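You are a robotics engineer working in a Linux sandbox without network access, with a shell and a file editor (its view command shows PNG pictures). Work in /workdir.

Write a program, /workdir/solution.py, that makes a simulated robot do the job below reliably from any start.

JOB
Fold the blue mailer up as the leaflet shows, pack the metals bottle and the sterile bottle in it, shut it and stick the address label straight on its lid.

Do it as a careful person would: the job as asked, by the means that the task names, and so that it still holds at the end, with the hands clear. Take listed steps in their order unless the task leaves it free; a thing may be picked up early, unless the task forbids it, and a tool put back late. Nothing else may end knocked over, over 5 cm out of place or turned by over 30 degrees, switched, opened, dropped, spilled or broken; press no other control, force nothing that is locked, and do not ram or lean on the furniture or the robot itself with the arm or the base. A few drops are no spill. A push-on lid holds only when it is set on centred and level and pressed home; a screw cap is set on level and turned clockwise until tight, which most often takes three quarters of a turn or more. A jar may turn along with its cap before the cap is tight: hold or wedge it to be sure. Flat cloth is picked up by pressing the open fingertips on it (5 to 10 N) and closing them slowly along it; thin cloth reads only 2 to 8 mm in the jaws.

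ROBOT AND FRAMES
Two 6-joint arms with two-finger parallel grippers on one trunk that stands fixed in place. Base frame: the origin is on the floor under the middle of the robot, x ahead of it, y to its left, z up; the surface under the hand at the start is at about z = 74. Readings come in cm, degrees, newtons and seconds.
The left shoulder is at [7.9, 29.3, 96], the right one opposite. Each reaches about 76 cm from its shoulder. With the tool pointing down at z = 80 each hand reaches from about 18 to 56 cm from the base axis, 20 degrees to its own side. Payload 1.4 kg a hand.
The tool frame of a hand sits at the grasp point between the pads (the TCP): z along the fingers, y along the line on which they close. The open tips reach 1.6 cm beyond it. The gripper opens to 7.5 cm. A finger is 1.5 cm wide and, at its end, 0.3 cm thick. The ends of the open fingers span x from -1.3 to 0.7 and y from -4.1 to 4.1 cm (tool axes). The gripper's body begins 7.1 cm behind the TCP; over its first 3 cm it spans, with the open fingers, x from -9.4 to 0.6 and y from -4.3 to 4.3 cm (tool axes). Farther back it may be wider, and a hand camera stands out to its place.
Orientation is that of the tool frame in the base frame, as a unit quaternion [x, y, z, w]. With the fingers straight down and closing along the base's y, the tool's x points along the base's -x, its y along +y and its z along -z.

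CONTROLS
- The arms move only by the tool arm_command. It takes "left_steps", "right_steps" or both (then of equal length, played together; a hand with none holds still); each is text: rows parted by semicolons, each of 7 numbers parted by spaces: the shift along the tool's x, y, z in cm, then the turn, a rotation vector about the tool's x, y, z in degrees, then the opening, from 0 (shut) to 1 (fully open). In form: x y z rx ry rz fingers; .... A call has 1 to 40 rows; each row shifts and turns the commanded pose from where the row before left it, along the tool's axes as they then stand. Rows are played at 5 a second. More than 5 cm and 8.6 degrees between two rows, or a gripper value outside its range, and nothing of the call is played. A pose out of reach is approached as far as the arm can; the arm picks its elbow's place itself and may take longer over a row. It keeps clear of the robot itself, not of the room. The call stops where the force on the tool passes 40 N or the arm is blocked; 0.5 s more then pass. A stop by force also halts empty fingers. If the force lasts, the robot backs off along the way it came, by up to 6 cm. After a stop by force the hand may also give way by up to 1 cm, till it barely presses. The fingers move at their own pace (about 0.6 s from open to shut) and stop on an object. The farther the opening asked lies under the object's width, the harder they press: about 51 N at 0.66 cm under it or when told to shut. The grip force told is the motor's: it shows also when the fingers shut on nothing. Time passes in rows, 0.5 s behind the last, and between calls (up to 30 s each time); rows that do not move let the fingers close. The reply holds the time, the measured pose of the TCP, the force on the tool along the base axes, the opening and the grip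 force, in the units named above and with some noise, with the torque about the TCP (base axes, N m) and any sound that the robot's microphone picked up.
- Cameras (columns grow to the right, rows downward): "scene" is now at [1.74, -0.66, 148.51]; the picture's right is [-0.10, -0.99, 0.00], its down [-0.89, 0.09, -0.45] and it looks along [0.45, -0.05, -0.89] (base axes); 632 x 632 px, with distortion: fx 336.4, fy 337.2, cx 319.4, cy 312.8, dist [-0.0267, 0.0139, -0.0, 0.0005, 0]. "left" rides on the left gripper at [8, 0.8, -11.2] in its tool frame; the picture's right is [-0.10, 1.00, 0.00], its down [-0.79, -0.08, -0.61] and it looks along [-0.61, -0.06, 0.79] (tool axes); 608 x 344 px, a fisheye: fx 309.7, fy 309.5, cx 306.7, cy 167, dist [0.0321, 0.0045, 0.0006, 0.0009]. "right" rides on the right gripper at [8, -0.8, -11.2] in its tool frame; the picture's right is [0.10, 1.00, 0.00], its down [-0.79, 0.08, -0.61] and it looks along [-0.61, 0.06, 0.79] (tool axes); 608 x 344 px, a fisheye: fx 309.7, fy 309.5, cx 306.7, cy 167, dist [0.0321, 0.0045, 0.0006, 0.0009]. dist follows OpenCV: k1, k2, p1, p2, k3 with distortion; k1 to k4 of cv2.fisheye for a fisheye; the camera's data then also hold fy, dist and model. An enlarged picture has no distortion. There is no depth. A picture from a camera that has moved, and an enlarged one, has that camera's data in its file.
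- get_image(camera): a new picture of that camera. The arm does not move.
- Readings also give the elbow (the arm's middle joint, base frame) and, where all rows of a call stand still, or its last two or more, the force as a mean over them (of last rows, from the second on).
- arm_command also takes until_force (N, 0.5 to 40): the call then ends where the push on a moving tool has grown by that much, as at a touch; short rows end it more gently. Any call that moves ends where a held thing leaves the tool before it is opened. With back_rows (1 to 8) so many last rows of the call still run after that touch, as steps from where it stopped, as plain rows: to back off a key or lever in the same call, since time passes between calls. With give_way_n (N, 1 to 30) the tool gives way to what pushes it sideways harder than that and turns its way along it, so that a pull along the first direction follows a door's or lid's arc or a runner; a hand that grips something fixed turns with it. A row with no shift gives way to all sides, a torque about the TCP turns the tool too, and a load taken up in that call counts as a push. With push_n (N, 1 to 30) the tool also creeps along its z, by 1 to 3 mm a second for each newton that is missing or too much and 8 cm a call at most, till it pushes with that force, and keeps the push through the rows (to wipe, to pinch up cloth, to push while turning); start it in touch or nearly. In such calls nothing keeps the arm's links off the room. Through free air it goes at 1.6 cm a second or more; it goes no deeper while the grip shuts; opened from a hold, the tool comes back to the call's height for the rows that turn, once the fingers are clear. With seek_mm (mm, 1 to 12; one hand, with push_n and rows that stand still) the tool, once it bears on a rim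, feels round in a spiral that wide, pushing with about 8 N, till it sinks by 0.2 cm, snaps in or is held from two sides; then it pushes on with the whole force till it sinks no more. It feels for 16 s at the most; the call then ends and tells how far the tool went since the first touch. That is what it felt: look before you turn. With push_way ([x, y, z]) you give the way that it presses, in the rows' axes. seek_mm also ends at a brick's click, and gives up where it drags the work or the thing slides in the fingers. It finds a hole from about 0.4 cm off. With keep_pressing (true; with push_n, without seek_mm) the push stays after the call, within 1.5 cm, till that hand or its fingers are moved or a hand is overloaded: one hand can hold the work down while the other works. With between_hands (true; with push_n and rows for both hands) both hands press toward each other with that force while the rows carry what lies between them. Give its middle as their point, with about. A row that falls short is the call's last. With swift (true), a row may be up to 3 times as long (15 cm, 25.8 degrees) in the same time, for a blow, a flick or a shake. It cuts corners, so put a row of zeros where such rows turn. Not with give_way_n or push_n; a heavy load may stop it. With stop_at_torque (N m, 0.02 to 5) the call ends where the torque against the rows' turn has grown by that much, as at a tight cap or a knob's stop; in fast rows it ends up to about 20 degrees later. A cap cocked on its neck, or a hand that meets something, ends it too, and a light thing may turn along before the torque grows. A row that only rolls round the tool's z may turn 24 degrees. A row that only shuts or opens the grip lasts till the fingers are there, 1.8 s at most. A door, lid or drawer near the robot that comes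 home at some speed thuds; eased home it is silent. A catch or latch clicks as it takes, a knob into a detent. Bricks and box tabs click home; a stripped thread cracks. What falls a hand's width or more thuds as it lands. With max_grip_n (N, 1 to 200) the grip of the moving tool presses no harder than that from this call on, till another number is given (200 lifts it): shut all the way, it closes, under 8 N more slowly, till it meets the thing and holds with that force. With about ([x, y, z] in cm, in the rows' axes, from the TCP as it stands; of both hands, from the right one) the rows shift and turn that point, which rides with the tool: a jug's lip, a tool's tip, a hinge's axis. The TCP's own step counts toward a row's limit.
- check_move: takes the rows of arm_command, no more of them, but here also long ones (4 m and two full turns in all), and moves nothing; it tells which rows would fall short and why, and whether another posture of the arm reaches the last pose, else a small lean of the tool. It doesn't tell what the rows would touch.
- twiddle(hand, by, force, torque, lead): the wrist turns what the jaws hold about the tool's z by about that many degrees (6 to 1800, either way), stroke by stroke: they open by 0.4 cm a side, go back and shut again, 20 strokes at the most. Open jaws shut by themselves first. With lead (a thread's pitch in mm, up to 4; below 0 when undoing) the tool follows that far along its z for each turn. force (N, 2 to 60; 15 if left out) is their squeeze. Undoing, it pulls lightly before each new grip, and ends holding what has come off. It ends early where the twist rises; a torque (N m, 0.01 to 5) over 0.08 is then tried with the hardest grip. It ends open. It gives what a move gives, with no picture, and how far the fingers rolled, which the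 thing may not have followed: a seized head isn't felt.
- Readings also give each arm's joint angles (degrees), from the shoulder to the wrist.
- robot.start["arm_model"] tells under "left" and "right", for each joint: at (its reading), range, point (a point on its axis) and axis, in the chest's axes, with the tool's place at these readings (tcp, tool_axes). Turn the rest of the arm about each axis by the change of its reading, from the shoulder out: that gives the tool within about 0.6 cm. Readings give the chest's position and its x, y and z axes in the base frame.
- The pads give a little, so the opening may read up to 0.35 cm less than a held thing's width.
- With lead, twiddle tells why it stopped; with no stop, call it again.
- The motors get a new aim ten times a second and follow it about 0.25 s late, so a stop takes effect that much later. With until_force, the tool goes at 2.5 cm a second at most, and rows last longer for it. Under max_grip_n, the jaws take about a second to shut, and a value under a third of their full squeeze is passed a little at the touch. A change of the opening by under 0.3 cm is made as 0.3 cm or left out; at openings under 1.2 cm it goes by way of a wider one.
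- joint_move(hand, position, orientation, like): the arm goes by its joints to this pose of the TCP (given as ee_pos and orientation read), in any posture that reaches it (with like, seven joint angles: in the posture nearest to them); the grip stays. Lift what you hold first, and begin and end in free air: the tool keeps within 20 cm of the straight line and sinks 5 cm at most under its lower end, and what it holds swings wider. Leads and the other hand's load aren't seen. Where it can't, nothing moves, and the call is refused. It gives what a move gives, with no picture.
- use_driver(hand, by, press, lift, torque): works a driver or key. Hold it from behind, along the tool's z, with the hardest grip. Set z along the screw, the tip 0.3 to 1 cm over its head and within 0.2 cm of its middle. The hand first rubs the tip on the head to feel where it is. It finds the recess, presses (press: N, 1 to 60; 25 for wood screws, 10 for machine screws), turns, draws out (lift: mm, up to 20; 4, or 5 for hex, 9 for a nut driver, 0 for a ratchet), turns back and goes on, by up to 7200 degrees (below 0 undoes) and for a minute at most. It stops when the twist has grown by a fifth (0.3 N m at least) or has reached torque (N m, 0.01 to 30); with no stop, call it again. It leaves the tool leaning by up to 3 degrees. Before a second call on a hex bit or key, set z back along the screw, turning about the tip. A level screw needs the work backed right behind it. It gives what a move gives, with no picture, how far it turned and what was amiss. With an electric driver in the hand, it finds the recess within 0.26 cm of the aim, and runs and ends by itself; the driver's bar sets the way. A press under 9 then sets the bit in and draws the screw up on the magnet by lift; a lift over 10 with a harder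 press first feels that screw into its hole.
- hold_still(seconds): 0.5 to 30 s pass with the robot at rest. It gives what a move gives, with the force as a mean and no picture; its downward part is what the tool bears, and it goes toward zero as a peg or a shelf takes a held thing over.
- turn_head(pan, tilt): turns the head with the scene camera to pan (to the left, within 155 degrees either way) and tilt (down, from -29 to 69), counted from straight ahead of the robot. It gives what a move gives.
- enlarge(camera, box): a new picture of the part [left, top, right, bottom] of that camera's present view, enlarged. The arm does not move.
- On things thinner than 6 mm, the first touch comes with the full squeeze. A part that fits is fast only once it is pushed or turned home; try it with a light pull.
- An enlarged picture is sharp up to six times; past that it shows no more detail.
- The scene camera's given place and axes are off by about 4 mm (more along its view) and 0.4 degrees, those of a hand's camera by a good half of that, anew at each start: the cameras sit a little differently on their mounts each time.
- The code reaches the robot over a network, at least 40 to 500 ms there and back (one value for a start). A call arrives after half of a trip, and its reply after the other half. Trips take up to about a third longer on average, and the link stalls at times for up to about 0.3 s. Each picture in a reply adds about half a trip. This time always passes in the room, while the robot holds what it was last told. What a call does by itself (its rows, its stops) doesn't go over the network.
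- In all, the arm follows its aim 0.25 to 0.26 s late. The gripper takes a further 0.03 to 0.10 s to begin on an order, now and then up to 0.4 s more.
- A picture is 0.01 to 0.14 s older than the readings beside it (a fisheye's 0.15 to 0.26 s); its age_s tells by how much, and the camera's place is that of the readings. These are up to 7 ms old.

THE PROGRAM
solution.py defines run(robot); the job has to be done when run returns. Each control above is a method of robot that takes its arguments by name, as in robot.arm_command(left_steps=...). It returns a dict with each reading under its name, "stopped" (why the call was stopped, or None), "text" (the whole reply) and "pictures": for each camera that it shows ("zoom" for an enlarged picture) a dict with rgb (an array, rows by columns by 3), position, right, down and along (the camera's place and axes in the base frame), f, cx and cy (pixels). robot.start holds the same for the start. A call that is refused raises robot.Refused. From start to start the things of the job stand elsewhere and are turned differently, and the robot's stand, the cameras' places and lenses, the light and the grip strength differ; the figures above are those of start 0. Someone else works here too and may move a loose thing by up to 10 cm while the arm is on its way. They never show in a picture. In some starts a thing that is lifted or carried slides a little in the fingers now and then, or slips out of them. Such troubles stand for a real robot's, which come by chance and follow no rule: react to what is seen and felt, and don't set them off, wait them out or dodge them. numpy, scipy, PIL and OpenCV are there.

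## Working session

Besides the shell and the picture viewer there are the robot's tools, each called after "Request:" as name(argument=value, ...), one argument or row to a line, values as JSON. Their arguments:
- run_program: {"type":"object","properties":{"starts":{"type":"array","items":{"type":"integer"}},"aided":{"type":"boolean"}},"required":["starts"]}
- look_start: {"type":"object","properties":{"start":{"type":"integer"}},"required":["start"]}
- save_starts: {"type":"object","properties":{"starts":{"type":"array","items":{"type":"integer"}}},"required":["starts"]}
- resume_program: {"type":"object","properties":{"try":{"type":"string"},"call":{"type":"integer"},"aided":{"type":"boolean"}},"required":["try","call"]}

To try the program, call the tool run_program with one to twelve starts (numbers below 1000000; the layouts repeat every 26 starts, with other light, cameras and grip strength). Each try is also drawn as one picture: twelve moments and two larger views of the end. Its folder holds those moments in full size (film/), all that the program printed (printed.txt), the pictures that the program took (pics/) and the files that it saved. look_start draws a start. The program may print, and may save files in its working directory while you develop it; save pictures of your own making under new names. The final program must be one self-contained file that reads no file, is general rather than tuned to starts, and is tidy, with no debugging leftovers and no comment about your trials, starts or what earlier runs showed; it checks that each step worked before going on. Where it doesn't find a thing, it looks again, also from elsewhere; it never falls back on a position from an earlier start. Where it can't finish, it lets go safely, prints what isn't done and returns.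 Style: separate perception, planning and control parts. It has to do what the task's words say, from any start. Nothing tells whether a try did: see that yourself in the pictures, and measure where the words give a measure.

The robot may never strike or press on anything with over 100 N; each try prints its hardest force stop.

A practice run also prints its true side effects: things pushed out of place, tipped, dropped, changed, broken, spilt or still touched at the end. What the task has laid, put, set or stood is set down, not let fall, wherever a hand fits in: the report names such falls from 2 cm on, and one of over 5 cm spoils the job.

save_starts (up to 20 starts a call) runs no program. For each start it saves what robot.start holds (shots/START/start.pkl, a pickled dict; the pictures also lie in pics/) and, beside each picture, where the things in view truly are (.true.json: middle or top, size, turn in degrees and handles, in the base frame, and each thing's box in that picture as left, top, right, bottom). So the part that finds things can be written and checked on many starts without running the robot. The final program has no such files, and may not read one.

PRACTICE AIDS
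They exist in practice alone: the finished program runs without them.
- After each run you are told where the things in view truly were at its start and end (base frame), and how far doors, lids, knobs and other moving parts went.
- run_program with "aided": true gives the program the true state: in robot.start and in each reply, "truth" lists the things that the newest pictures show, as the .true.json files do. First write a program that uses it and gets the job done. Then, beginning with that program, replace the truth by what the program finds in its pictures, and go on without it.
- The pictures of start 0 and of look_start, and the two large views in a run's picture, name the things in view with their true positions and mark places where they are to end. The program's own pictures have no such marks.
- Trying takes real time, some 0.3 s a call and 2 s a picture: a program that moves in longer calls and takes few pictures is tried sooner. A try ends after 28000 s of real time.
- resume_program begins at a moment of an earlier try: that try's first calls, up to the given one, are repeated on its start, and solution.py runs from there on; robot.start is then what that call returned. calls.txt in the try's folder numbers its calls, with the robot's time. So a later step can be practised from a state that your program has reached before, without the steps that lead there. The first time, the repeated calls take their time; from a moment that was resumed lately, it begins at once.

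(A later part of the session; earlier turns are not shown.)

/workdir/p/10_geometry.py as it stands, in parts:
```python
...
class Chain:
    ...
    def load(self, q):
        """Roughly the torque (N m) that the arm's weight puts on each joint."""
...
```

```bash
cd /workdir; cat exp/g8.py; cat runs/060_start20/printed.txt | cut -c1-170; cat runs/059_start20/printed.txt | cut -c1-170
```

```text
def run(robot):
    b,j=setup(robot); b.chk=False; Body.reset(b,'right'); j.look(); hand='right'; other='left'
    s=SIDE[hand]; m=j.mailer; a=b.arms[hand]; o=b.arms[other]; on=(hand+' in',hand+' top',hand+' out')
    def S(t): b.say('%s A%s F%s B%s F%s'%(t,m.local(a.actual.tip).round(1),(a.force@m.axes).round(0),m.local(o.actual.tip).round(1),(o.force@m.axes).round(0)),*on)
    t,g=68,3.6
    def H(u,w,fu=0,fw=0): return m.aim((s*(u-g/2*cos(t)),0,w+g/2*sin(t)),upright_across(hand,t,15),g,(-s*fu,0,-fw))
    D=[H(15,2.6),H(12,2.6,1),H(9.7,2.6,4),H(9.7,1.9,4,3),H(9.7,1.8,3,7)]
    b.fly({hand:D[0].but(8*Z)}); b.move({hand:D[0]},free=True)
    b.move({hand:D[1:]},speed=.5); S('H')
    Body.reset(b,other); j.unpin(other); S('unpin')
    def P(total,reach,lean,f):
        st=m.folded({hand+' outer':90,hand+' top':68,hand+' inner':total-158}); ax=upright_across(other,lean,28)
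        return m.aim(behind_panel(st,hand+' inner',np.array([s*(15.06+reach),-1]),ax),ax,0,f*st.normal(hand+' inner'))
    W=[P(*k) for k in [(190,3.2,15,0),(210,3.2,15,0),(230,3.4,25,1),(245,3.5,30,1.5),(260,3.6,30,2),(270,3.6,30,5)]]
    b.fly({other:W[0].but(8*Z)}); b.move({other:W[0]},free=True)
    b.move({other:W[1:3]},speed=.5); S('P')
    b.move({hand:H(9.7,2.2,2.5,0)},rows=3); S('ease')
    for w in W[3:5]: b.move({other:w},speed=.5); S('P')
    b.move({other:W[5],hand:H(9.7,2.2,6,0)},rows=4); S('home')
    for f in (5,12,20,28): b.move({hand:H(9.7,1.8,6,f)},rows=4); S('H%d'%f)
    j.look()
    b.move({hand:H(9.7,1.8,1,6),other:W[-1].but()},rows=6); S('H6')
    b.move({other:W[-1].but(L(m,-s*4,0,1))}); S('Poff')
    b.move({hand:[H(9.7,1.8),H(10,2.6),D[0].but(3*Z)]}); j.rest('left','right'); j.look('end')
H A[ 8.7 -0.1  3.9] F[ 6.  1. 11.] B[-16.9  -1.2   0.2] F[ 1.  0. 19.] #6 [39.2, 1.6, 74.1] -96.0 0 RI=68 RO=89 RT=68
unpin A[ 8.7 -0.1  3.9] F[ 3. -1. 10.] B[-16.8  -1.1  12.4] F[ 0.  0. -2.] #8 [39.3, 1.7, 74.1] -96.0 0 RI=64 RO=88 RT=76
P A[ 8.6 -0.1  3.9] F[ 2.  0. 10.] B[ 6.9 -1.2  3. ] F[0. 0. 2.] #11 [39.5, 1.7, 74.1] -97.0 0 RI=66 RO=87 RT=78
ease A[ 8.9 -0.1  4.1] F[-3.  1. -3.] B[ 7.  -1.2  3. ] F[ 0. -1.  2.] #12 [39.4, 1.7, 74.1] -97.0 0 RI=79 RO=87 RT=66
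P A[ 8.9 -0.2  4.1] F[-0. -0. -3.] B[ 7.6 -1.1  2.5] F[-0.  0.  3.] #13 [39.5, 1.6, 74.1] -97.0 0 RI=92 RO=88 RT=64
P A[ 8.9 -0.1  4.1] F[-1. -0. -3.] B[ 8.5 -1.2  2.1] F[-3. -3.  3.] #14 [39.4, 1.5, 74.1] -97.0 0 RI=106 RO=90 RT=69
home A[ 8.7 -0.4  4. ] F[ 6. -0.  1.] B[ 8.8 -0.2  2. ] F[-9. -3.  2.] #15 [42.2, 0.6, 74.2] -108.0 0 RI=110 RO=90 RT=70
H5 A[ 8.7 -0.4  3.8] F[ 5. -4. 10.] B[ 8.9 -0.1  2. ] F[-8. -1.  1.] #16 [42.4, 0.5, 74.1] -109.0 0 RI=107 RO=90 RT=73
H12 A[ 8.6 -0.4  4. ] F[ 2.  0. 14.] B[ 8.9 -0.1  1.9] F[-9. -2.  2.] #17 [42.4, 0.5, 74.1] -109.0 0 RI=101 RO=90 RT=79
SOUND 18 heard: click, click
H20 A[ 8.6 -0.6  4.1] F[ 2.  0. 23.] B[ 8.9 -0.1  1.9] F[-9. -2.  2.] #18 [42.4, 0.4, 74.1] -109.0 0 RI=91 RO=90 RT=90
H28 A[ 8.6 -0.8  3.9] F[ 3. -1. 29.] B[ 8.9 -0.1  1.9] F[-9. -2.  3.] #19 [42.4, 0.4, 74.1] -109.0 0 RI=83 RO=89 RT=97
H6 A[ 8.9 -0.3  3.6] F[-2. -3.  3.] B[ 9.  -0.1  2.2] F[ 3.  4. -2.] #21 [42.4, 0.4, 74.1] -109.0 0 RI=83 RO=90 RT=97
Poff A[ 8.9 -0.3  3.7] F[-2. -2.  3.] B[ 5.1 -0.6  2.9] F[ 3.  4. -2.] #22 [42.2, 0.5, 74.1] -108.0 0 RI=83 RO=90 RT=97
end #26 [42.2, 0.5, 74.1] -108.0 0 back=87? front=87? LBE=-21 LFE=-32 LW=-12 RBE=89? RFE=89 RI=83 RW=13 RO=90 RT=96
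[28, 32, 29, 28]
H A[11.2 -0.1  4.3] F[ 2. -0.  3.] B[-16.9  -1.2   0.2] F[ 1. -0. 20.] ears [76.4, 76.5] #6 [39.2, 1.6, 74.1] -96.0 0 RI=63 RO=51 RT=38
H A[ 8.7 -0.3  4.5] F[ 4. -2.  3.] B[-16.9  -1.2   0.2] F[ 1.  1. 19.] ears [76.7, 76.8] #7 [39.2, 1.6, 74.3] -96.0 1 RI=64 RO=90 RT=38
H A[ 8.8 -0.3  4.1] F[ 2. -3.  3.] B[-16.9  -1.2   0.2] F[ 1. -0. 19.] ears [76.4, 76.5] #8 [39.2, 1.6, 74.1] -96.0 0 RI=65 RO=90 RT=40
unpin A[ 8.8 -0.1  4.1] F[ 0. -1.  2.] B[-17.5  -3.9   7.7] F[-0. -0. -2.] ears [76.4, 76.5] #10 [38.9, 3.2, 74.1] -94.0 0 RI=68 RO=64 RT=42
[66, 66, 62, 59, 56, 57, 58]
RESET 12 left [ -2.3 -11.6   1.3  -3.1  -2.3  -0.8]
P A[ 8.7 -0.   4.1] F[-0. -1.  2.] B[ 6.  -1.1  4.7] F[-0.  1.  2.] ears [76.4, 76.7] #15 [39.6, 4.1, 74.1] -95.0 0 RI=70 RO=43 RT=41
P A[ 8.7 -0.   4.1] F[-1. -2.  3.] B[ 6.3 -0.9  3.9] F[-0. -0.  2.] ears [76.4, 76.7] #16 [39.6, 4.1, 74.1] -95.0 0 RI=71 RO=42 RT=41
P A[ 8.7 -0.   4.1] F[ 0. -2.  1.] B[ 6.7 -1.   3. ] F[-0. -1.  2.] ears [76.4, 76.7] #17 [39.6, 4.0, 74.1] -95.0 0 RI=71 RO=43 RT=41
P A[8.8 0.  4.1] F[ 1. -1.  1.] B[ 7.2 -0.9  2.3] F[-1.  0.  2.] ears [76.4, 76.7] #18 [39.3, 3.6, 74.1] -93.0 0 RI=73 RO=46 RT=42
P A[8.9 0.2 4. ] F[ 2. -1.  2.] B[ 7.8 -0.8  1.9] F[-5. -3.  3.] ears [76.4, 76.7] #19 [38.1, 3.2, 74.1] -85.0 0 RI=75 RO=48 RT=42
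P A[9.1 0.3 4. ] F[ 4. -1.  2.] B[ 8.  -0.9  1.7] F[-8. -3.  4.] ears [76.4, 76.7] #20 [37.8, 3.0, 74.2] -83.0 0 RI=75 RO=48 RT=42
H3 A[9.1 0.4 4. ] F[10. -1.  8.] B[ 8.  -0.9  1.6] F[-9. -2.  4.] ears [76.4, 76.7] #22 [37.7, 3.0, 74.1] -83.0 0 RI=75 RO=48 RT=42
H8 A[9.1 0.5 4.1] F[ 8.  1. 11.] B[ 8.  -0.9  1.6] F[-9. -2.  3.] ears [76.4, 76.7] #23 [37.7, 3.0, 74.1] -83.0 0 RI=75 RO=48 RT=42
H14 A[9.1 0.5 4.2] F[ 8. -2. 21.] B[ 8.  -0.9  1.6] F[-8. -2.  3.] ears [76.4, 76.7] #24 [37.7, 3.0, 74.1] -83.0 0 RI=75 RO=48 RT=42
H22 A[9.  0.3 4.4] F[ 9.  1. 24.] B[ 8.  -0.9  1.5] F[-7. -3.  3.] ears [76.4, 76.7] #25 [37.7, 3.0, 74.1] -83.0 0 RI=75 RO=48 RT=43
H30 A[9.  0.1 4.2] F[ 8. -2. 33.] B[ 7.9 -0.9  1.5] F[-7. -2.  2.] ears [76.4, 76.6] #26 [37.7, 3.0, 74.1] -83.0 0 RI=74 RO=47 RT=45
STOP 27 stopped in row 7 (right hand): the held thing left the tool; the commanded pose is now the measured one
H8 A[9.1 0.5 4.2] F[ 1. -0.  2.] B[ 7.8 -0.9  1.4] F[-1. -1. -0.] ears [76.4, 76.6] #27 [37.7, 3.0, 74.1] -83.0 0 RI=73 RO=46 RT=46
Poff A[9.1 0.5 4.2] F[ 1. -0.  1.] B[ 2.7 -0.4  3. ] F[ 2.  3. -2.] ears [76.4, 76.6] #28 [38.1, 3.2, 74.1] -85.0 0 RI=74 RO=45 RT=46
RESET 31 left [ 0.7  3.1  1.8 -4.2 -3.7 -0.4]
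end #33 [38.0, 3.2, 74.1] -86.0 0 back=85? front=92? LBE=-21? LFE=-32 LW=-12 RBE=82 RFE=88 RI=62 RW=13 RO=47 RT=38
```

```bash
cd /workdir; for r in 050 051 052 053 054 055 056 057 058; do echo == $r; cat runs/${r}_start20/printed.txt | cut -c1-150 | grep -v '^\[' | tail -14; done | head -120; ls runs/053_start20; cat exp/g5.py exp/g6.py
```

```text
== 050
12/12 e[-0.  -0.   0.1] F[-0. -2. -3.] pin[0. 0.]-0 #19 [39.7, 1.9, 76.7] -97.0 12 RBE=80 RFE=81 RI=30 RO=10 RT=8
17/17 e[-0.2 -0.1  0.1] F[-0. -2. -3.] pin[0. 0.]-0 #21 [39.7, 1.8, 76.1] -97.0 9 RBE=85 RFE=85 RI=18 RO=60 RT=2
21/23 e[ 1.1 -0.1 -0.5] F[-3. -4.  0.] pin[0. 0.]-0 #23 [39.7, 1.7, 75.1] -97.0 5 RBE=94 RFE=93 RI=18 RO=91 RT=4
26/25 e[-0.3 -0.1 -0. ] F[-3. -6.  2.] pin[0. 0.]-0 #25 [39.7, 1.8, 75.6] -97.0 5 RBE=148 RFE=163 RI=18 RO=114 RT=5
31/31 e[ 0.9 -0.1 -0.2] F[-3. -7.  0.] pin[0. 0.]-0 #27 [39.7, 1.7, 74.3] -97.0 1 RBE=152 RFE=166 RI=18 RO=122 RT=5
31/31 e[ 0.9 -0.1 -0.2] F[-3. -7.  0.] pin[0. 0.]-0 #27 [39.7, 1.7, 74.3] -97.0 1 RBE=152 RFE=166 RI=18 RO=122 RT=5
curled #28 [39.7, 1.7, 74.3] -97.0 1 back=92? front=72 LBE=-21 LFE=-35 LI=3 LW=-12? LO=-6 LT=2 RBE=152 RFE=166 RI=18 RW=14? RO=123 RT=5
down e[ 0.4 -0.1  0.2] g5.9/6.0 0 F[-1. -1.  4.] #29 [39.7, 1.8, 74.4] -97.0 2 RBE=155 RFE=167 RI=18 RO=129 RT=4
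down e[-0.2 -0.   0.9] g4.9/4.8 0 F[-2. -2.  9.] #30 [39.7, 1.8, 74.4] -97.0 2 RBE=159 RFE=169 RI=18 RO=132 RT=9
down e[-1.2  0.2  1.2] g3.4/3.2 0 F[-3.  1.  9.] #31 [39.7, 1.7, 74.1] -97.0 0 RBE=162 RFE=164 RI=18 RO=138 RT=8
down e[ 0.   0.2 -0. ] g1.9/1.6 0 F[-0.  0.  3.] #33 [39.7, 1.7, 74.1] -97.0 0 RBE=153 RFE=155 RI=18 RO=137
down e[ 0.5 -0.1 -0.1] g0.8/0.6 2 F[ 0.  1. -0.] #34 [39.7, 1.7, 74.1] -97.0 0 RBE=123 RFE=130 RI=18 RO=109
squeezed 0.00 #36 [39.7, 1.7, 74.1] -97.0 0 back=92? front=69 LBE=-8 LFE=-12 LW=-12? RBE=120 RFE=130 RI=18 RW=14? RO=106 RT=2
end #42 [39.6, 1.9, 74.1] -98.0 0 back=92? front=73? LBE=-11 LFE=-18 LW=-12 RBE=95? RFE=99 RI=18 RW=14 RO=80
== 051
18/18 e[-0.2  0.1  0.4] F[-0. -2. -2.] pin[-0. -0.]-0 #21 [39.3, 1.8, 74.1] -96.0 0 RBE=85 RFE=85 RI=30 RO=66 RT=8
24/24 e[ 0.2 -0.1 -0.2] F[-3. -4.  1.] pin[-0. -0.]-0 #23 [39.3, 1.8, 74.1] -96.0 0 RBE=90 RFE=90 RI=25 RO=90 RT=6
29/29 e[-0.   0.1  0.1] F[-3. -4.  3.] pin[-0.1 -0. ]-0 #25 [39.3, 1.8, 74.1] -96.0 0 RBE=99 RFE=97 RI=41 RO=91 RT=41
31/31 e[0.  0.1 0. ] F[-1. -4.  2.] pin[-0.1 -0. ]-0 #26 [39.3, 1.8, 74.1] -96.0 0 RBE=97 RFE=96 RI=39 RO=91 RT=59
curled #27 [39.3, 1.8, 74.1] -96.0 0 back=83 front=82 LBE=-21 LFE=-32 LW=-12? RBE=96 RFE=95 RI=39 RW=14 RO=91 RT=59
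down e[-0.1 -0.   0. ] g0.0/0.0 39 F[ 1. -1. -1.] #28 [39.3, 1.8, 74.1] -96.0 0 RBE=90 RFE=90 RI=30 RO=90 RT=45
down e[-0.2 -0.1  0. ] g5.7/5.6 0 F[2. 4. 0.] #29 [39.3, 1.8, 74.1] -96.0 0 RBE=87 RFE=87 RI=36 RO=78 RT=55
down e[-0.5  0.   0.7] g5.7/5.6 1 F[-1.  3.  5.] #30 [39.3, 1.8, 74.1] -96.0 0 RBE=88 RFE=96 RI=54 RO=81 RT=57
down e[-0.9  0.3  0.7] g4.2/4.0 0 F[-3. -3.  6.] #31 [39.3, 1.8, 74.1] -96.0 0 RBE=89 RFE=102 RI=71 RO=86 RT=44
down e[-0.2  0.1  0.1] g3.0/2.8 0 F[-2. -2.  2.] #33 [39.3, 1.8, 74.1] -96.0 0 RBE=89 RFE=89 RI=83 RO=88 RT=63
down e[-0.   0.1  0.1] g1.6/1.7 1 F[-1.  2.  3.] #34 [39.3, 1.8, 74.1] -96.0 0 RBE=89 RFE=89 RI=97 RO=90 RT=67
down e[ 0.1  0.  -0.1] g0.6/0.6 34 F[ 3.  2. -0.] #35 [39.3, 1.8, 74.1] -96.0 0 RBE=90 RFE=90 RI=112 RO=90 RT=68
squeezed 0.59 #37 [39.3, 1.8, 74.1] -96.0 0 back=84 front=83 LBE=-21 LFE=-32 LW=-12? RBE=90 RFE=90 RI=112 RW=14? RO=90 RT=68
end #43 [39.3, 1.6, 74.1] -96.0 0 back=84? front=83? LBE=-21 LFE=-32 LW=-12 RBE=82? RFE=82 RI=62 RW=14 RO=51 RT=38
== 052
start #3 [39.3, 1.8, 74.1] -96.0 0 back=84 front=84 LBE=-21 LFE=-32 RBE=89 RFE=89 RI=98 RO=89 RT=67
light g0.61 10 #4 [39.3, 1.8, 74.1] -96.0 0 RBE=90 RFE=90 RI=114 RO=90 RT=66
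down g0.61 11 [-0.6 -0.8 10.6] [38.6  -7.43 76.56] #5 [39.3, 1.8, 74.1] -96.0 0 RBE=90 RFE=90 RI=114 RO=90 RT=66
down g0.62 10 [ 0.5 -0.4 11.4] [38.82 -7.36 76.03] #6 [39.3, 1.8, 74.1] -96.0 0 RBE=90 RFE=90 RI=111 RO=90 RT=69
down g0.62 10 [ 0.5 -0.6 15.4] [38.87 -7.34 75.32] #7 [39.3, 1.8, 74.1] -96.0 0 RBE=90 RFE=90 RI=110 RO=90 RT=70
end #11 [39.3, 1.8, 74.1] -96.0 0 back=83 front=83 LBE=-21 LFE=-32 RBE=89? RFE=82 RI=66 RW=14 RO=52 RT=40
== 053
back in #20 [39.3, 1.6, 74.2] -96.0 0 back=84? front=92? LBE=-21 LFE=-32 LW=-12? lid=3 RBE=88 RFE=88? RI=63 RW=3 RO=49 RT=38
nudged #24 [39.2, 1.6, 74.1] -96.0 0 back=90 front=92 LBE=-21 LFE=-32 LW=-12 RBE=87? RFE=88? RI=63? RW=13 RO=49? RT=38
down g5.0 0 F[-0.  1.  1.] #26 [39.2, 1.6, 74.1] -96.0 0 back=90? front=92? LBE=-21 LFE=-32 RBE=87 RFE=88 RI=63 RW=13 RO=49 RT=38
down g5.0 0 F[0. 0. 3.] #27 [39.2, 1.6, 74.1] -96.0 0 back=90? front=92? LBE=-21 LFE=-32 RBE=86 RFE=88 RI=73 RW=13 RO=47 RT=42
down g5.2 0 F[-7. -7. 12.] #28 [39.2, 1.6, 74.1] -96.0 0 back=90? front=92? LBE=-21 LFE=-32 RBE=96 RFE=95 RI=80 RW=13 RO=49 RT=41
down g4.2 0 F[-11.  -9.  20.] #29 [39.2, 1.6, 74.1] -96.0 0 back=90? front=92? LBE=-21 LFE=-32 RBE=102 RFE=103 RI=84 RW=13 RO=50 RT=36
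down g2.7 0 F[-12.  -8.  27.] #30 [39.3, 1.7, 74.1] -96.0 0 back=90? front=92? LBE=-21 LFE=-32 RBE=111 RFE=113 RI=88 RW=13 RO=52 RT=32
down g1.6 0 F[-12.  -4.  28.] #31 [39.3, 1.7, 74.1] -96.0 0 back=90? front=92? LBE=-21 LFE=-32 RBE=120 RFE=125 RI=88 RW=13 RO=53 RT=32
down g0.9 0 F[-11.  -2.  27.] #32 [39.3, 1.7, 74.1] -96.0 0 back=90? front=92? LBE=-21 LFE=-32 RBE=129 RFE=136 RI=88 RW=13 RO=54 RT=32
sq g0.00 24 #33 [39.4, 1.7, 74.1] -96.0 0 back=90? front=92? LBE=-21 LFE=-32 RBE=137 RFE=145 RI=88 RW=13 RO=55 RT=32
STOP 34 stopped in row 4 (right hand): the force on the tool passed its limit at 40 N (the readings are from after the stop); the commanded pose is no
pushed g0.00 0 #35 [39.4, 1.7, 74.1] -96.0 0 back=90? front=92? LBE=-21 LFE=-32 LW=-12? RBE=144 RFE=150 RI=84 RW=13 RO=55 RT=35
RESET 40 left [ 6.7  3.6 -0.7  2.4 12.2  3.9]
end #42 [39.4, 1.7, 74.1] -96.0 0 back=89? front=90? LBE=-21? LFE=-32 LW=-12 RBE=86 RFE=88 RI=62 RW=13 RO=51 RT=38
== 054
down g7.5 0 F[-1.  1.  1.] #5 [39.2, 1.6, 74.1] -96.0 0 RBE=87 RFE=88 RI=63 RW=13 RO=49 RT=38
down g7.5 0 F[ 2. -1.  2.] #6 [39.2, 1.6, 74.1] -96.0 0 RBE=87 RFE=88 RI=63 RW=13 RO=49 RT=38
down g7.5 0 F[-4. -5.  2.] #7 [39.2, 1.6, 74.1] -96.0 0 RBE=90 RFE=90 RI=62 RW=13 RO=90 RT=38
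down g5.1 1 F[-1. -1.  2.] #8 [39.2, 1.7, 74.2] -96.0 1 RBE=90 RFE=90 RI=62 RW=13 RO=90 RT=38
down g3.3 1 F[-3. -3.  1.] #9 [39.2, 1.7, 74.2] -96.0 1 RBE=90 RFE=90 RI=80 RW=13 RO=90 RT=47
down g1.9 0 F[-2. -4.  2.] #10 [39.2, 1.7, 74.1] -96.0 0 RBE=89 RFE=90 RI=100 RW=18 RO=89 RT=58
down g0.9 2 F[-2. -3.  1.] #11 [39.2, 1.7, 74.1] -96.0 0 RBE=90 RFE=90 RI=113 RW=18 RO=90 RT=63
sq g0.61 7 #12 [39.2, 1.7, 74.1] -96.0 0 RBE=90 RFE=90 RI=115 RW=18 RO=90 RT=65
pushed g0.64 9 #14 [39.2, 1.7, 74.1] -96.0 0 back=90? front=92 LBE=-21 LFE=-32 LW=-12? RBE=90 RFE=90 RI=112 RW=18? RO=90 RT=68
end #19 [39.2, 1.7, 74.1] -96.0 0 back=83 front=91 LBE=-21 LFE=-32 LW=-12 RBE=82? RFE=88? RI=67? RW=18 RO=52? RT=38
== 055
down g0.9 1 F[-1. -3.  1.] #7 [39.2, 1.6, 74.1] -96.0 0 back=90? front=90 LBE=-21 LFE=-32 RBE=90 RFE=90 RI=113 RW=13? RO=90 RT=63
sq g0.62 7 #8 [39.2, 1.7, 74.1] -96.0 0 back=90? front=90 LBE=-21 LFE=-32 RBE=90 RFE=90 RI=112 RW=13? RO=90 RT=68
sq g0.59 24 #9 [39.2, 1.7, 74.1] -96.0 0 back=90? front=90 LBE=-21 LFE=-32 RBE=90 RFE=90 RI=113 RW=13? RO=90 RT=67
pushed g0.59 25 z76.86 #10 [39.2, 1.7, 74.1] -96.0 0 back=90? front=90 LBE=-21 LFE=-32 RBE=90 RFE=90 RI=113 RW=13? RO=90 RT=67
pushed g0.59 25 z77.36 #11 [39.2, 1.7, 74.1] -96.0 0 back=90? front=90 LBE=-21 LFE=-32 RBE=90 RFE=90 RI=113 RW=13? RO=90 RT=67
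pushed g0.59 25 z77.88 #12 [39.2, 1.7, 74.1] -96.0 0 back=90? front=90 LBE=-21 LFE=-32 RBE=90 RFE=90 RI=113 RW=13? RO=90 RT=67
RESET 17 right [-3.9 16.4 -7.2  9.4  0.7 -4.4]
end #19 [39.2, 1.7, 74.1] -96.0 0 back=87 front=84 LBE=-21 LFE=-32 LW=-12 RBE=90? RFE=82? RI=66? RW=13 RO=90? RT=38
== 056
up g0.86 1 z78.43 F[ 1.  1. -2.] #4 [39.2, 1.7, 74.7] -96.0 3 LBE=-21 RBE=90 RFE=90 RI=113 RW=18 RO=90 RT=63
sq g0.59 22 z78.11 F[1. 0. 1.] #5 [39.2, 1.7, 74.7] -96.0 1 LBE=-21 RBE=90 RFE=90 RI=116 RW=18 RO=90 RT=64
push g0.59 21 z77.27 F[ 1.  0. 17.] #6 [39.2, 1.7, 74.1] -96.0 0 LBE=-21 RBE=90 RFE=90 RI=116 RW=18 RO=90 RT=64
push g0.59 22 z77.07 F[-0. -1. 22.] #7 [39.2, 1.7, 74.1] -96.0 0 LBE=-21 RBE=90 RFE=90 RI=116 RW=18 RO=90 RT=64
push g0.62 24 z76.04 F[-0. -1. 25.] #8 [39.2, 1.7, 74.1] -96.0 0 LBE=-21 RBE=90 RFE=90 RI=113 RW=18 RO=90 RT=67
open g0.88 2 z77.91 F[-2. -2. -2.] #9 [39.2, 1.7, 74.6] -96.0 3 LBE=-21 RBE=90 RFE=90 RI=115 RW=18 RO=90 RT=60
open g1.40 1 z77.60 F[-3. -2.  1.] #10 [39.2, 1.7, 74.1] -96.0 0 LBE=-21 RBE=89 RFE=90 RI=109 RW=18 RO=89 RT=56
x #11 [39.2, 1.7, 74.1] -96.0 0 LBE=-21 LFE=-32 RBE=89 RFE=90 RI=109 RW=18 RO=89 RT=56
== 057
d g3.02 0 z77.90 F-0 ears [76.4, 76.5] #5 [39.2, 1.7, 74.1] -96.0 0 RI=92 RO=86 RT=48
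d g0.85 1 z77.81 F1 ears [76.4, 76.5] #6 [39.2, 1.7, 74.1] -96.0 0 RI=112 RO=90 RT=63
sq g0.60 12 z77.85 F-2 ears [76.4, 76.5] #7 [39.2, 1.7, 74.1] -96.0 0 RI=115 RO=90 RT=65
push g0.61 11 z77.63 F12 ears [76.4, 76.5] #8 [39.2, 1.7, 74.1] -96.0 0 RI=115 RO=90 RT=65
push g0.62 12 z76.93 F14 ears [76.4, 76.5] #9 [39.2, 1.7, 74.1] -96.0 0 RI=114 RO=90 RT=66
sq g0.59 24 z77.86 F-4 ears [77.2, 77.3] #10 [39.2, 1.7, 74.8] -96.0 1 RI=115 RO=90 RT=65
push g0.59 24 z76.66 F23 ears [76.4, 76.5] #11 [39.1, 1.7, 74.1] -97.0 0 RI=115 RO=90 RT=65
push g0.59 24 z76.65 F24 ears [76.4, 76.5] #12 [39.1, 1.7, 74.1] -97.0 0 RI=114 RO=90 RT=66
STOP 14 stopped in row 2 (right hand): the force on the tool passed its limit at 40 N (the readings are from after the stop); the commanded pose is no
open g1.47 0 z75.58 F5 ears [76.8, 76.5] #14 [39.0, 1.7, 74.1] -97.0 0 RI=115 RO=90 RT=65
end #18 [38.9, 1.6, 74.1] -97.0 0 back=88 front=82 LBE=-21 LFE=-32 LW=-12 RBE=86? RFE=81? RI=68? RW=13 RO=52? RT=38
== 058
unpin A[8.9 0.  3.9] F[-1. -2. 14.] B[-17.6  -3.9   7.8] F[-1. -1. -3.] ears [76.4, 76.5] #11 [39.1, 1.7, 74.1] -95.0 0 RI=54 RO=84 RT=71
RESET 12 left [ -2.2 -11.4   1.6  -3.3  -2.2  -0.7]
P A[8.9 0.  3.9] F[ 0. -2. 13.] B[ 5.8 -1.   4.5] F[-0.  1.  2.] ears [76.4, 76.6] #15 [39.2, 1.7, 74.2] -95.0 1 RI=53 RO=84 RT=72
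P A[8.9 0.  3.9] F[ 1. -2. 13.] B[ 5.9 -1.   3.5] F[-1.  0.  3.] ears [76.4, 76.6] #16 [39.2, 1.7, 74.2] -95.0 1 RI=58 RO=85 RT=70
P A[8.9 0.1 3.9] F[ 0. -0. 12.] B[ 6.6 -0.9  2.8] F[-0. -1.  3.] ears [76.4, 76.6] #17 [39.2, 1.7, 74.6] -95.0 3 RI=71 RO=87 RT=70
P A[8.9 0.1 3.8] F[ 0. -2. 12.] B[ 7.3 -1.   2.2] F[-0.  0.  2.] ears [76.4, 76.6] #18 [39.2, 1.6, 74.9] -95.0 5 RI=73 RO=88 RT=80
P A[8.9 0.1 3.8] F[ 1. -2. 12.] B[ 8.2 -1.   2. ] F[-5. -3.  3.] ears [76.4, 76.6] #19 [39.2, 1.6, 75.1] -95.0 6 RI=77 RO=89 RT=90
P A[8.9 0.1 3.8] F[ 0. -1. 13.] B[ 8.2 -1.   1.9] F[-9. -3.  5.] ears [76.4, 76.6] #20 [39.2, 1.6, 75.1] -95.0 6 RI=77 RO=89 RT=90
P6 A[9.1 0.2 3.7] F[ 3. -2. 13.] B[ 8.4 -0.9  1.7] F[-12.  -5.   4.] ears [76.4, 76.6] #22 [39.2, 1.3, 75.1] -94.0 6 RI=77 RO=89 RT=90
H20 A[9.1 0.  3.9] F[ 6.  0. 24.] B[ 8.4 -0.9  1.7] F[-12.  -4.   5.] ears [76.4, 76.6] #23 [39.2, 1.3, 75.1] -94.0 6 RI=77 RO=89 RT=90
H30 A[ 9.  -0.1  3.9] F[ 5. -0. 32.] B[ 8.4 -0.9  1.7] F[-13.  -4.   5.] ears [76.4, 76.6] #24 [39.2, 1.3, 74.9] -94.0 5 RI=77 RO=89 RT=90
H8 A[9.2 0.2 3.6] F[ 6. -2.  7.] B[ 8.4 -0.9  1.7] F[-14.  -5.   8.] ears [76.4, 76.6] #25 [39.2, 1.3, 75.1] -94.0 6 RI=77 RO=89 RT=90
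Poff A[9.1 0.2 3.6] F[ 2. -1.  6.] B[ 4.9 -0.8  2.6] F[ 4.  2. -2.] ears [76.4, 76.6] #26 [39.3, 1.4, 75.1] -95.0 6 RI=58 RO=88 RT=89
end #30 [39.7, 2.9, 74.1] -97.0 0 back=85? front=91? LBE=-21 LFE=-32 LW=-12 RBE=84? RFE=88 RI=58 RW=13 RO=51 RT=53
calls.txt
film
film.png
pics
printed.txt
solution.py
def squeeze(b,j,hand):
    s=SIDE[hand]; m=j.mailer; a=b.arms[hand]; on=(hand,)
    D=[m.aim((s*(o-g/2*cos(t)),0,h+.3+g/2*sin(t)),upright_across(hand,t),g,(-s*f,0,0)) for o,h,t,g,f in [(13.4,9,30,7.5,0),(13,2.6,30,7.5,0),(9.75,2.6,30,7.5,2.5),(9.75,2.6,40,5,2.5),(9.75,2.5,20,3.4,1),(9.75,2.1,5,2,0),(9.75,1.9,0,.85,0)]]
    b.fly({hand:D[0].but(4*Z)})
    for d in D:
        b.move({hand:d},speed=.5,grip=10); b.say('down g%.1f %.0f F%s'%(a.gap,a.grip,a.force.round(0)),*on)
    b.move({hand:D[-1].with_gap(0)},rows=6,grip=6); b.say('sq g%.2f %.0f'%(a.gap,a.grip),*on)
    b.move({hand:a.aim.but(-.8*Z,push=-8*Z)},rows=4,grip=6); j.look('pushed g%.2f %.0f'%(a.gap,a.grip))
    b.move({hand:a.aim.but(gap=3)},rows=4); b.move({hand:a.aim.but(-8*a.aim.axes[:,2])})
def run(robot):
    b,j=setup(robot); b.chk=False; Body.reset(b,'right'); j.look()
    squeeze(b,j,'right'); j.rest('right'); j.look('end')
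def squeeze(b,j,hand,fw=28,v=-2.0):
    s=SIDE[hand]; m=j.mailer; a=b.arms[hand]; on=(hand+' in',hand+' top',hand+' out')
    def S(t): b.say('%s g%.2f %.0f z%.2f F%.0f ears %s'%(t,a.gap,a.grip,a.reading[0][2],a.force[2],[b.truth[hand+e]['centre'][2] for e in (' front ear',' back ear')]),*on)
    D=[m.aim((s*(o-g/2*cos(t)),v,h+.3+g/2*sin(t)),upright_across(hand,t,fw),g,(-s*f,0,0)) for o,h,t,g,f in [(13.4,9,30,7.5,0),(13,2.6,30,7.5,0),(9.75,2.6,30,7.5,2.5),(9.75,2.6,40,5,2.5),(9.75,2.5,20,3.4,1),(9.75,2.5,5,2,0),(9.75,2.5,0,.85,0)]]
    print([round(room(a.chain,d)) for d in D])
    b.fly({hand:D[0].but(4*Z)})
    b.move({hand:D[:-1]},speed=.6,grip=10); S('d'); b.move({hand:D[-1]},speed=.5,grip=10); S('d')
    for g in (8,25):
        b.move({hand:D[-1].with_gap(0)},rows=6,grip=g); S('sq')
        for k in range(2):
            b.move({hand:a.aim.but(-.3*Z,push=-(g+3*k)*Z)},rows=4,grip=g); S('push')
    j.look()
    b.move({hand:a.aim.but(gap=3)},rows=4); S('open'); b.move({hand:a.aim.but(-8*a.aim.axes[:,2])})
def run(robot):
    b,j=setup(robot); b.chk=False; Body.reset(b,'right'); j.look()
    squeeze(b,j,'right'); j.rest('right'); j.look('end')
```

```bash
cd /workdir; cat cal.txt | cut -c1-900; python3 t5.py; ls runs/014_start20; cat runs/014_start20/solution.py | tail -40
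```

```text
{(20, 'right'): [0.7, -1.081, 1.955, -2.375, 1.231, 2.226, 0.0, 0.127, 0.2, 0.108, 1.006, 0.0, -0.139, -0.089, -0.018, -0.041, -0.043, -0.078, 0.395, 0.255, -0.036, -0.141, -0.395, -0.039], (20, 'left'): [-1.34, 2.161, -3.076, 5.369, 0.67, 0.356, 0.0, 0.028, 0.197, 1.329, 0.135, 0.0, -0.25, -0.09, 0.077, -0.058, -0.02, -0.104, -0.147, 0.101, 0.224, 0.086, 0.113, -0.041], (13, 'right'): [-0.758, -0.785, 3.053, -3.35, -2.158, 3.609, 0.0, 0.182, 0.209, 0.021, 1.085, 0.0, -0.125, -0.079, -0.038, -0.041, 0.024, -0.093, 0.177, -0.024, -0.495, -0.041, -0.03, 0.027], (13, 'left'): [-0.314, 0.304, 0.361, -0.013, 1.187, 2.34, -0.0, 0.128, 0.202, 0.641, 0.751, 0.0, -0.158, -0.095, -0.017, -0.046, -0.023, -0.08, -0.147, -0.014, 0.26, -0.057, -0.451, -0.016]}
20 right px 0.62 0.1s [ 0.7  -1.08  1.96 -2.37  1.23  2.23] [0.   0.13 0.2  0.11 1.01 0.  ] [-0.14 -0.09 -0.02 -0.04 -0.04 -0.08] [ 0.4   0.25 -0.04 -0.14 -0.4  -0.04]
    [0.29 0.31 0.14]
20 left px 1.13 0.1s [-1.34  2.16 -3.08  5.37  0.67  0.36] [0.   0.03 0.2  1.33 0.13 0.  ] [-0.25 -0.09  0.08 -0.06 -0.02 -0.1 ] [-0.15  0.1   0.22  0.09  0.11 -0.04]
    [0.25 0.14 0.27]
13 right px 0.95 0.1s [-0.76 -0.78  3.05 -3.35 -2.16  3.61] [0.   0.18 0.21 0.02 1.09 0.  ] [-0.13 -0.08 -0.04 -0.04  0.02 -0.09] [ 0.18 -0.02 -0.49 -0.04 -0.03  0.03]
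    [0.31 0.34 0.33]
13 left px 0.63 0.1s [-0.31  0.3   0.36 -0.01  1.19  2.34] [-0.    0.13  0.2   0.64  0.75  0.  ] [-0.16 -0.09 -0.02 -0.05 -0.02 -0.08] [-0.15 -0.01  0.26 -0.06 -0.45 -0.02]
    [0.19 0.25 0.19]
cal.pkl
calls.txt
film
film.png
pics
printed.txt
solution.py
        paths={}; q0={h:s.a[h].q.copy() for h in hands}
        for h,t in hands.items():
            a=s.a[h]; pl=a.plan(s.way(h,t if isinstance(t,list) else [t],speed,turn,n))
            paths[h]=[(*a.k.fk(q),o) for q,o in pl]; a.qc=pl[-1][0]; a.op=pl[-1][1]
        n=max(len(v) for v in paths.values()); paths={h:v+[v[-1]]*(n-len(v)) for h,v in paths.items()}; out={h:[] for h in paths}
        for i in range(n):
            prev={h:(paths[h][i-1] if i else s.cmd[h]) for h in paths}
            k=max(int(np.ceil(max(np.linalg.norm(paths[h][i][0]-prev[h][0])/4.8,np.linalg.norm(rotvec(prev[h][1].T@paths[h][i][1]))/8.3,1))) for h in paths)
            for h in paths:
                A,B=prev[h],paths[h][i]; rv=Rot.from_matrix(A[1].T@B[1]).as_rotvec()
                out[h]+=[(A[0]+(B[0]-A[0])*j/k,A[1]@Rot.from_rotvec(rv*j/k).as_matrix(),B[2]) for j in range(1,k+1)]
        r=s.play(out,**kw)
        if free:
            for h in hands: s.a[h].learn(q0[h])
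        return r
    def fix(s,*hs,tol=.1):
        for i in range(3):
            t={h:(*s.a[h].pose,None,s.a[h].F) for h in hs if np.linalg.norm(s.a[h].p-s.a[h].pose[0])>tol}
            if not t: break
            s.go(n=2,free=True,**t)
    def err(s,h):
        a=s.a[h]; return '%s err %s %s'%(h[0],a.p-a.pose[0],(a.q-a.goal).round(1))
def at(tip,R,o=None,F=(0,0,0)): return (np.asarray(tip,float)-1.6*R[:,2],R,o,np.asarray(F,float))
def run(robot):
    b=Bot2(robot); rng=np.random.default_rng(1)
    c,M=b.mframe(); out=[]
    for h,sg in(('right',-1),('left',1)):
        o='left' if h=='right' else 'right'
        b.go(free=True,**{o:([25,-sg*42,100],DOWN)})
        for i in range(9):
            while 1:
                R=rot(Z,rng.uniform(-50,50)-sg*20)@rot(X,rng.uniform(-15,40)*-sg)@rot(Y,rng.uniform(-25,15))@DOWN
                P=c+M@np.array([rng.uniform(-8,8),rng.uniform(-3,3),rng.uniform(7,13)])+R[:,0]*[1,1,0]*2
                q,e=b.a[h].k.ik(P,R,b.a[h].q,100)
                if e<.01 and (np.minimum(q-b.a[h].k.lim[:,0],b.a[h].k.lim[:,1]-q)>15).all(): break
            b.go(free=True,**{h:(P,R,1)}); print(b.err(h)) if i%2 else 0
            b.go(free=True,speed=.5,**{h:(P+rng.uniform(-2,2,3),R,1)}); print('   ',b.err(h)) if i%3==0 else 0
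            b.note(robot.hold_still(seconds=.5))
            out.append((h,dict(b.pic(h)),{k:v for k,v in b.last.items() if k!='pictures'},b.a[h].sg.copy()))
    pickle.dump(out,open('cal.pkl','wb'))
```

```bash
cd /workdir; ls runs/065_start20/pics | head; cat $(ls runs/065_start20/pics/*.json | head -1) | cut -c1-600; ls runs/0[3-6]*/pics/*zoom.png | wc -l; ls shots/3/pics; python3 - <<'E'
import pickle
s=pickle.load(open('shots/3/start.pkl','rb')); print(s.keys()); print({k:(v if k!='rgb' else v.shape) for k,v in s['pictures']['scene'].items()}); print({k:(v if k!='rgb' else v.shape) for k,v in s['pictures']['left'].items()})
E
cat lay.py | head -30; du -sh runs
```

```text
454_zoom.json
454_zoom.png
458_scene.json
458_scene.png
459_zoom.json
459_zoom.png
468_zoom.json
468_zoom.png
475_zoom.json
475_zoom.png
{"position": [1.84, 0.01, 148.61], "right": [-0.0001, -1.0, 0.0001], "down": [-0.8833, 0.0, -0.4688], "along": [0.4688, -0.0001, -0.8833], "f": 1083.7, "cx": 324.5, "cy": 352.7, "age_s": 0.078}
231
000_left.json
000_left.png
000_left.true.json
000_right.json
000_right.png
000_right.true.json
000_scene.json
000_scene.png
000_scene.true.json
dict_keys(['stopped', 'text', 'time', 'left_ee_pos', 'left_orientation', 'left_wrist_force', 'left_wrist_torque', 'left_opening', 'left_finger_force', 'left_joint angles', 'left_elbow', 'right_ee_pos', 'right_orientation', 'right_wrist_force', 'right_wrist_torque', 'right_opening', 'right_finger_force', 'right_joint angles', 'right_elbow', 'chest position', 'chest axes', 'head pan, tilt', 'pictures', 'arm_model'])
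{'position': array([  1.82,  -0.27, 148.56]), 'right': array([-0.0422, -0.9991,  0.    ]), 'down': array([-0.8866,  0.0375, -0.4611]), 'along': array([ 0.4607, -0.0195, -0.8873]), 'f': 299.1, 'cx': 319.4, 'cy': 312.8, 'fy': 299.9, 'dist': array([-0.0267,  0.0139, -0.    ,  0.0005,  0.    ]), 'model': 'radial', 'age_s': 0.042, 'rgb': (632, 632, 3)}
{'position': array([ 17.46,  10.97, 112.54]), 'right': array([ 0.1092,  0.9939, -0.0138]), 'down': array([ 0.789 , -0.0783,  0.6094]), 'along': array([ 0.6046, -0.0774, -0.7929]), 'f': 309.7, 'cx': 306.7, 'cy': 167.0, 'fy': 309.5, 'dist': array([0.0321, 0.0045, 0.0006, 0.0009]), 'model': 'fisheye', 'age_s': 0.203, 'rgb': (344, 608, 3)}
import json,glob,pickle,numpy as np
for s in range(26):
    T={}
    for f in glob.glob(f'shots/{s}/pics/*.true.json'):
        for t in json.load(open(f))['things']: T[t['name']]=t
    d=pickle.load(open(f'shots/{s}/start.pkl','rb'))
    o=f'{s:2d} '
    for n in ['blue mailer','metals bottle','sterile bottle','address label']:
        t=T.get(n)
        o+= f"| {t['centre']} {t['yaw']:.0f} {t['size'] if n=='blue mailer' or s<3 else ''}" if t else '| -'
    print(o, d['head pan, tilt'], set(k for k in T if not k.startswith('blue mailer'))-{'metals bottle','sterile bottle','address label'} or '')
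478M	runs
```

```bash
cd /workdir; python3 - <<'E'
import cv2,numpy as np
ims=[]
for s in range(26):
    im=cv2.imread(f'shots/{s}/pics/000_scene.png'); im=cv2.resize(im[90:470,60:580],(300,219),interpolation=cv2.INTER_AREA); cv2.putText(im,str(s),(3,16),0,.6,(0,255,255),2); ims.append(im)
ims+=[np.zeros_like(ims[0])]*4
cv2.imwrite('v/s.png',np.vstack([np.hstack(ims[i:i+6]) for i in range(0,30,6)]))
E
```

```text
(no output)
```

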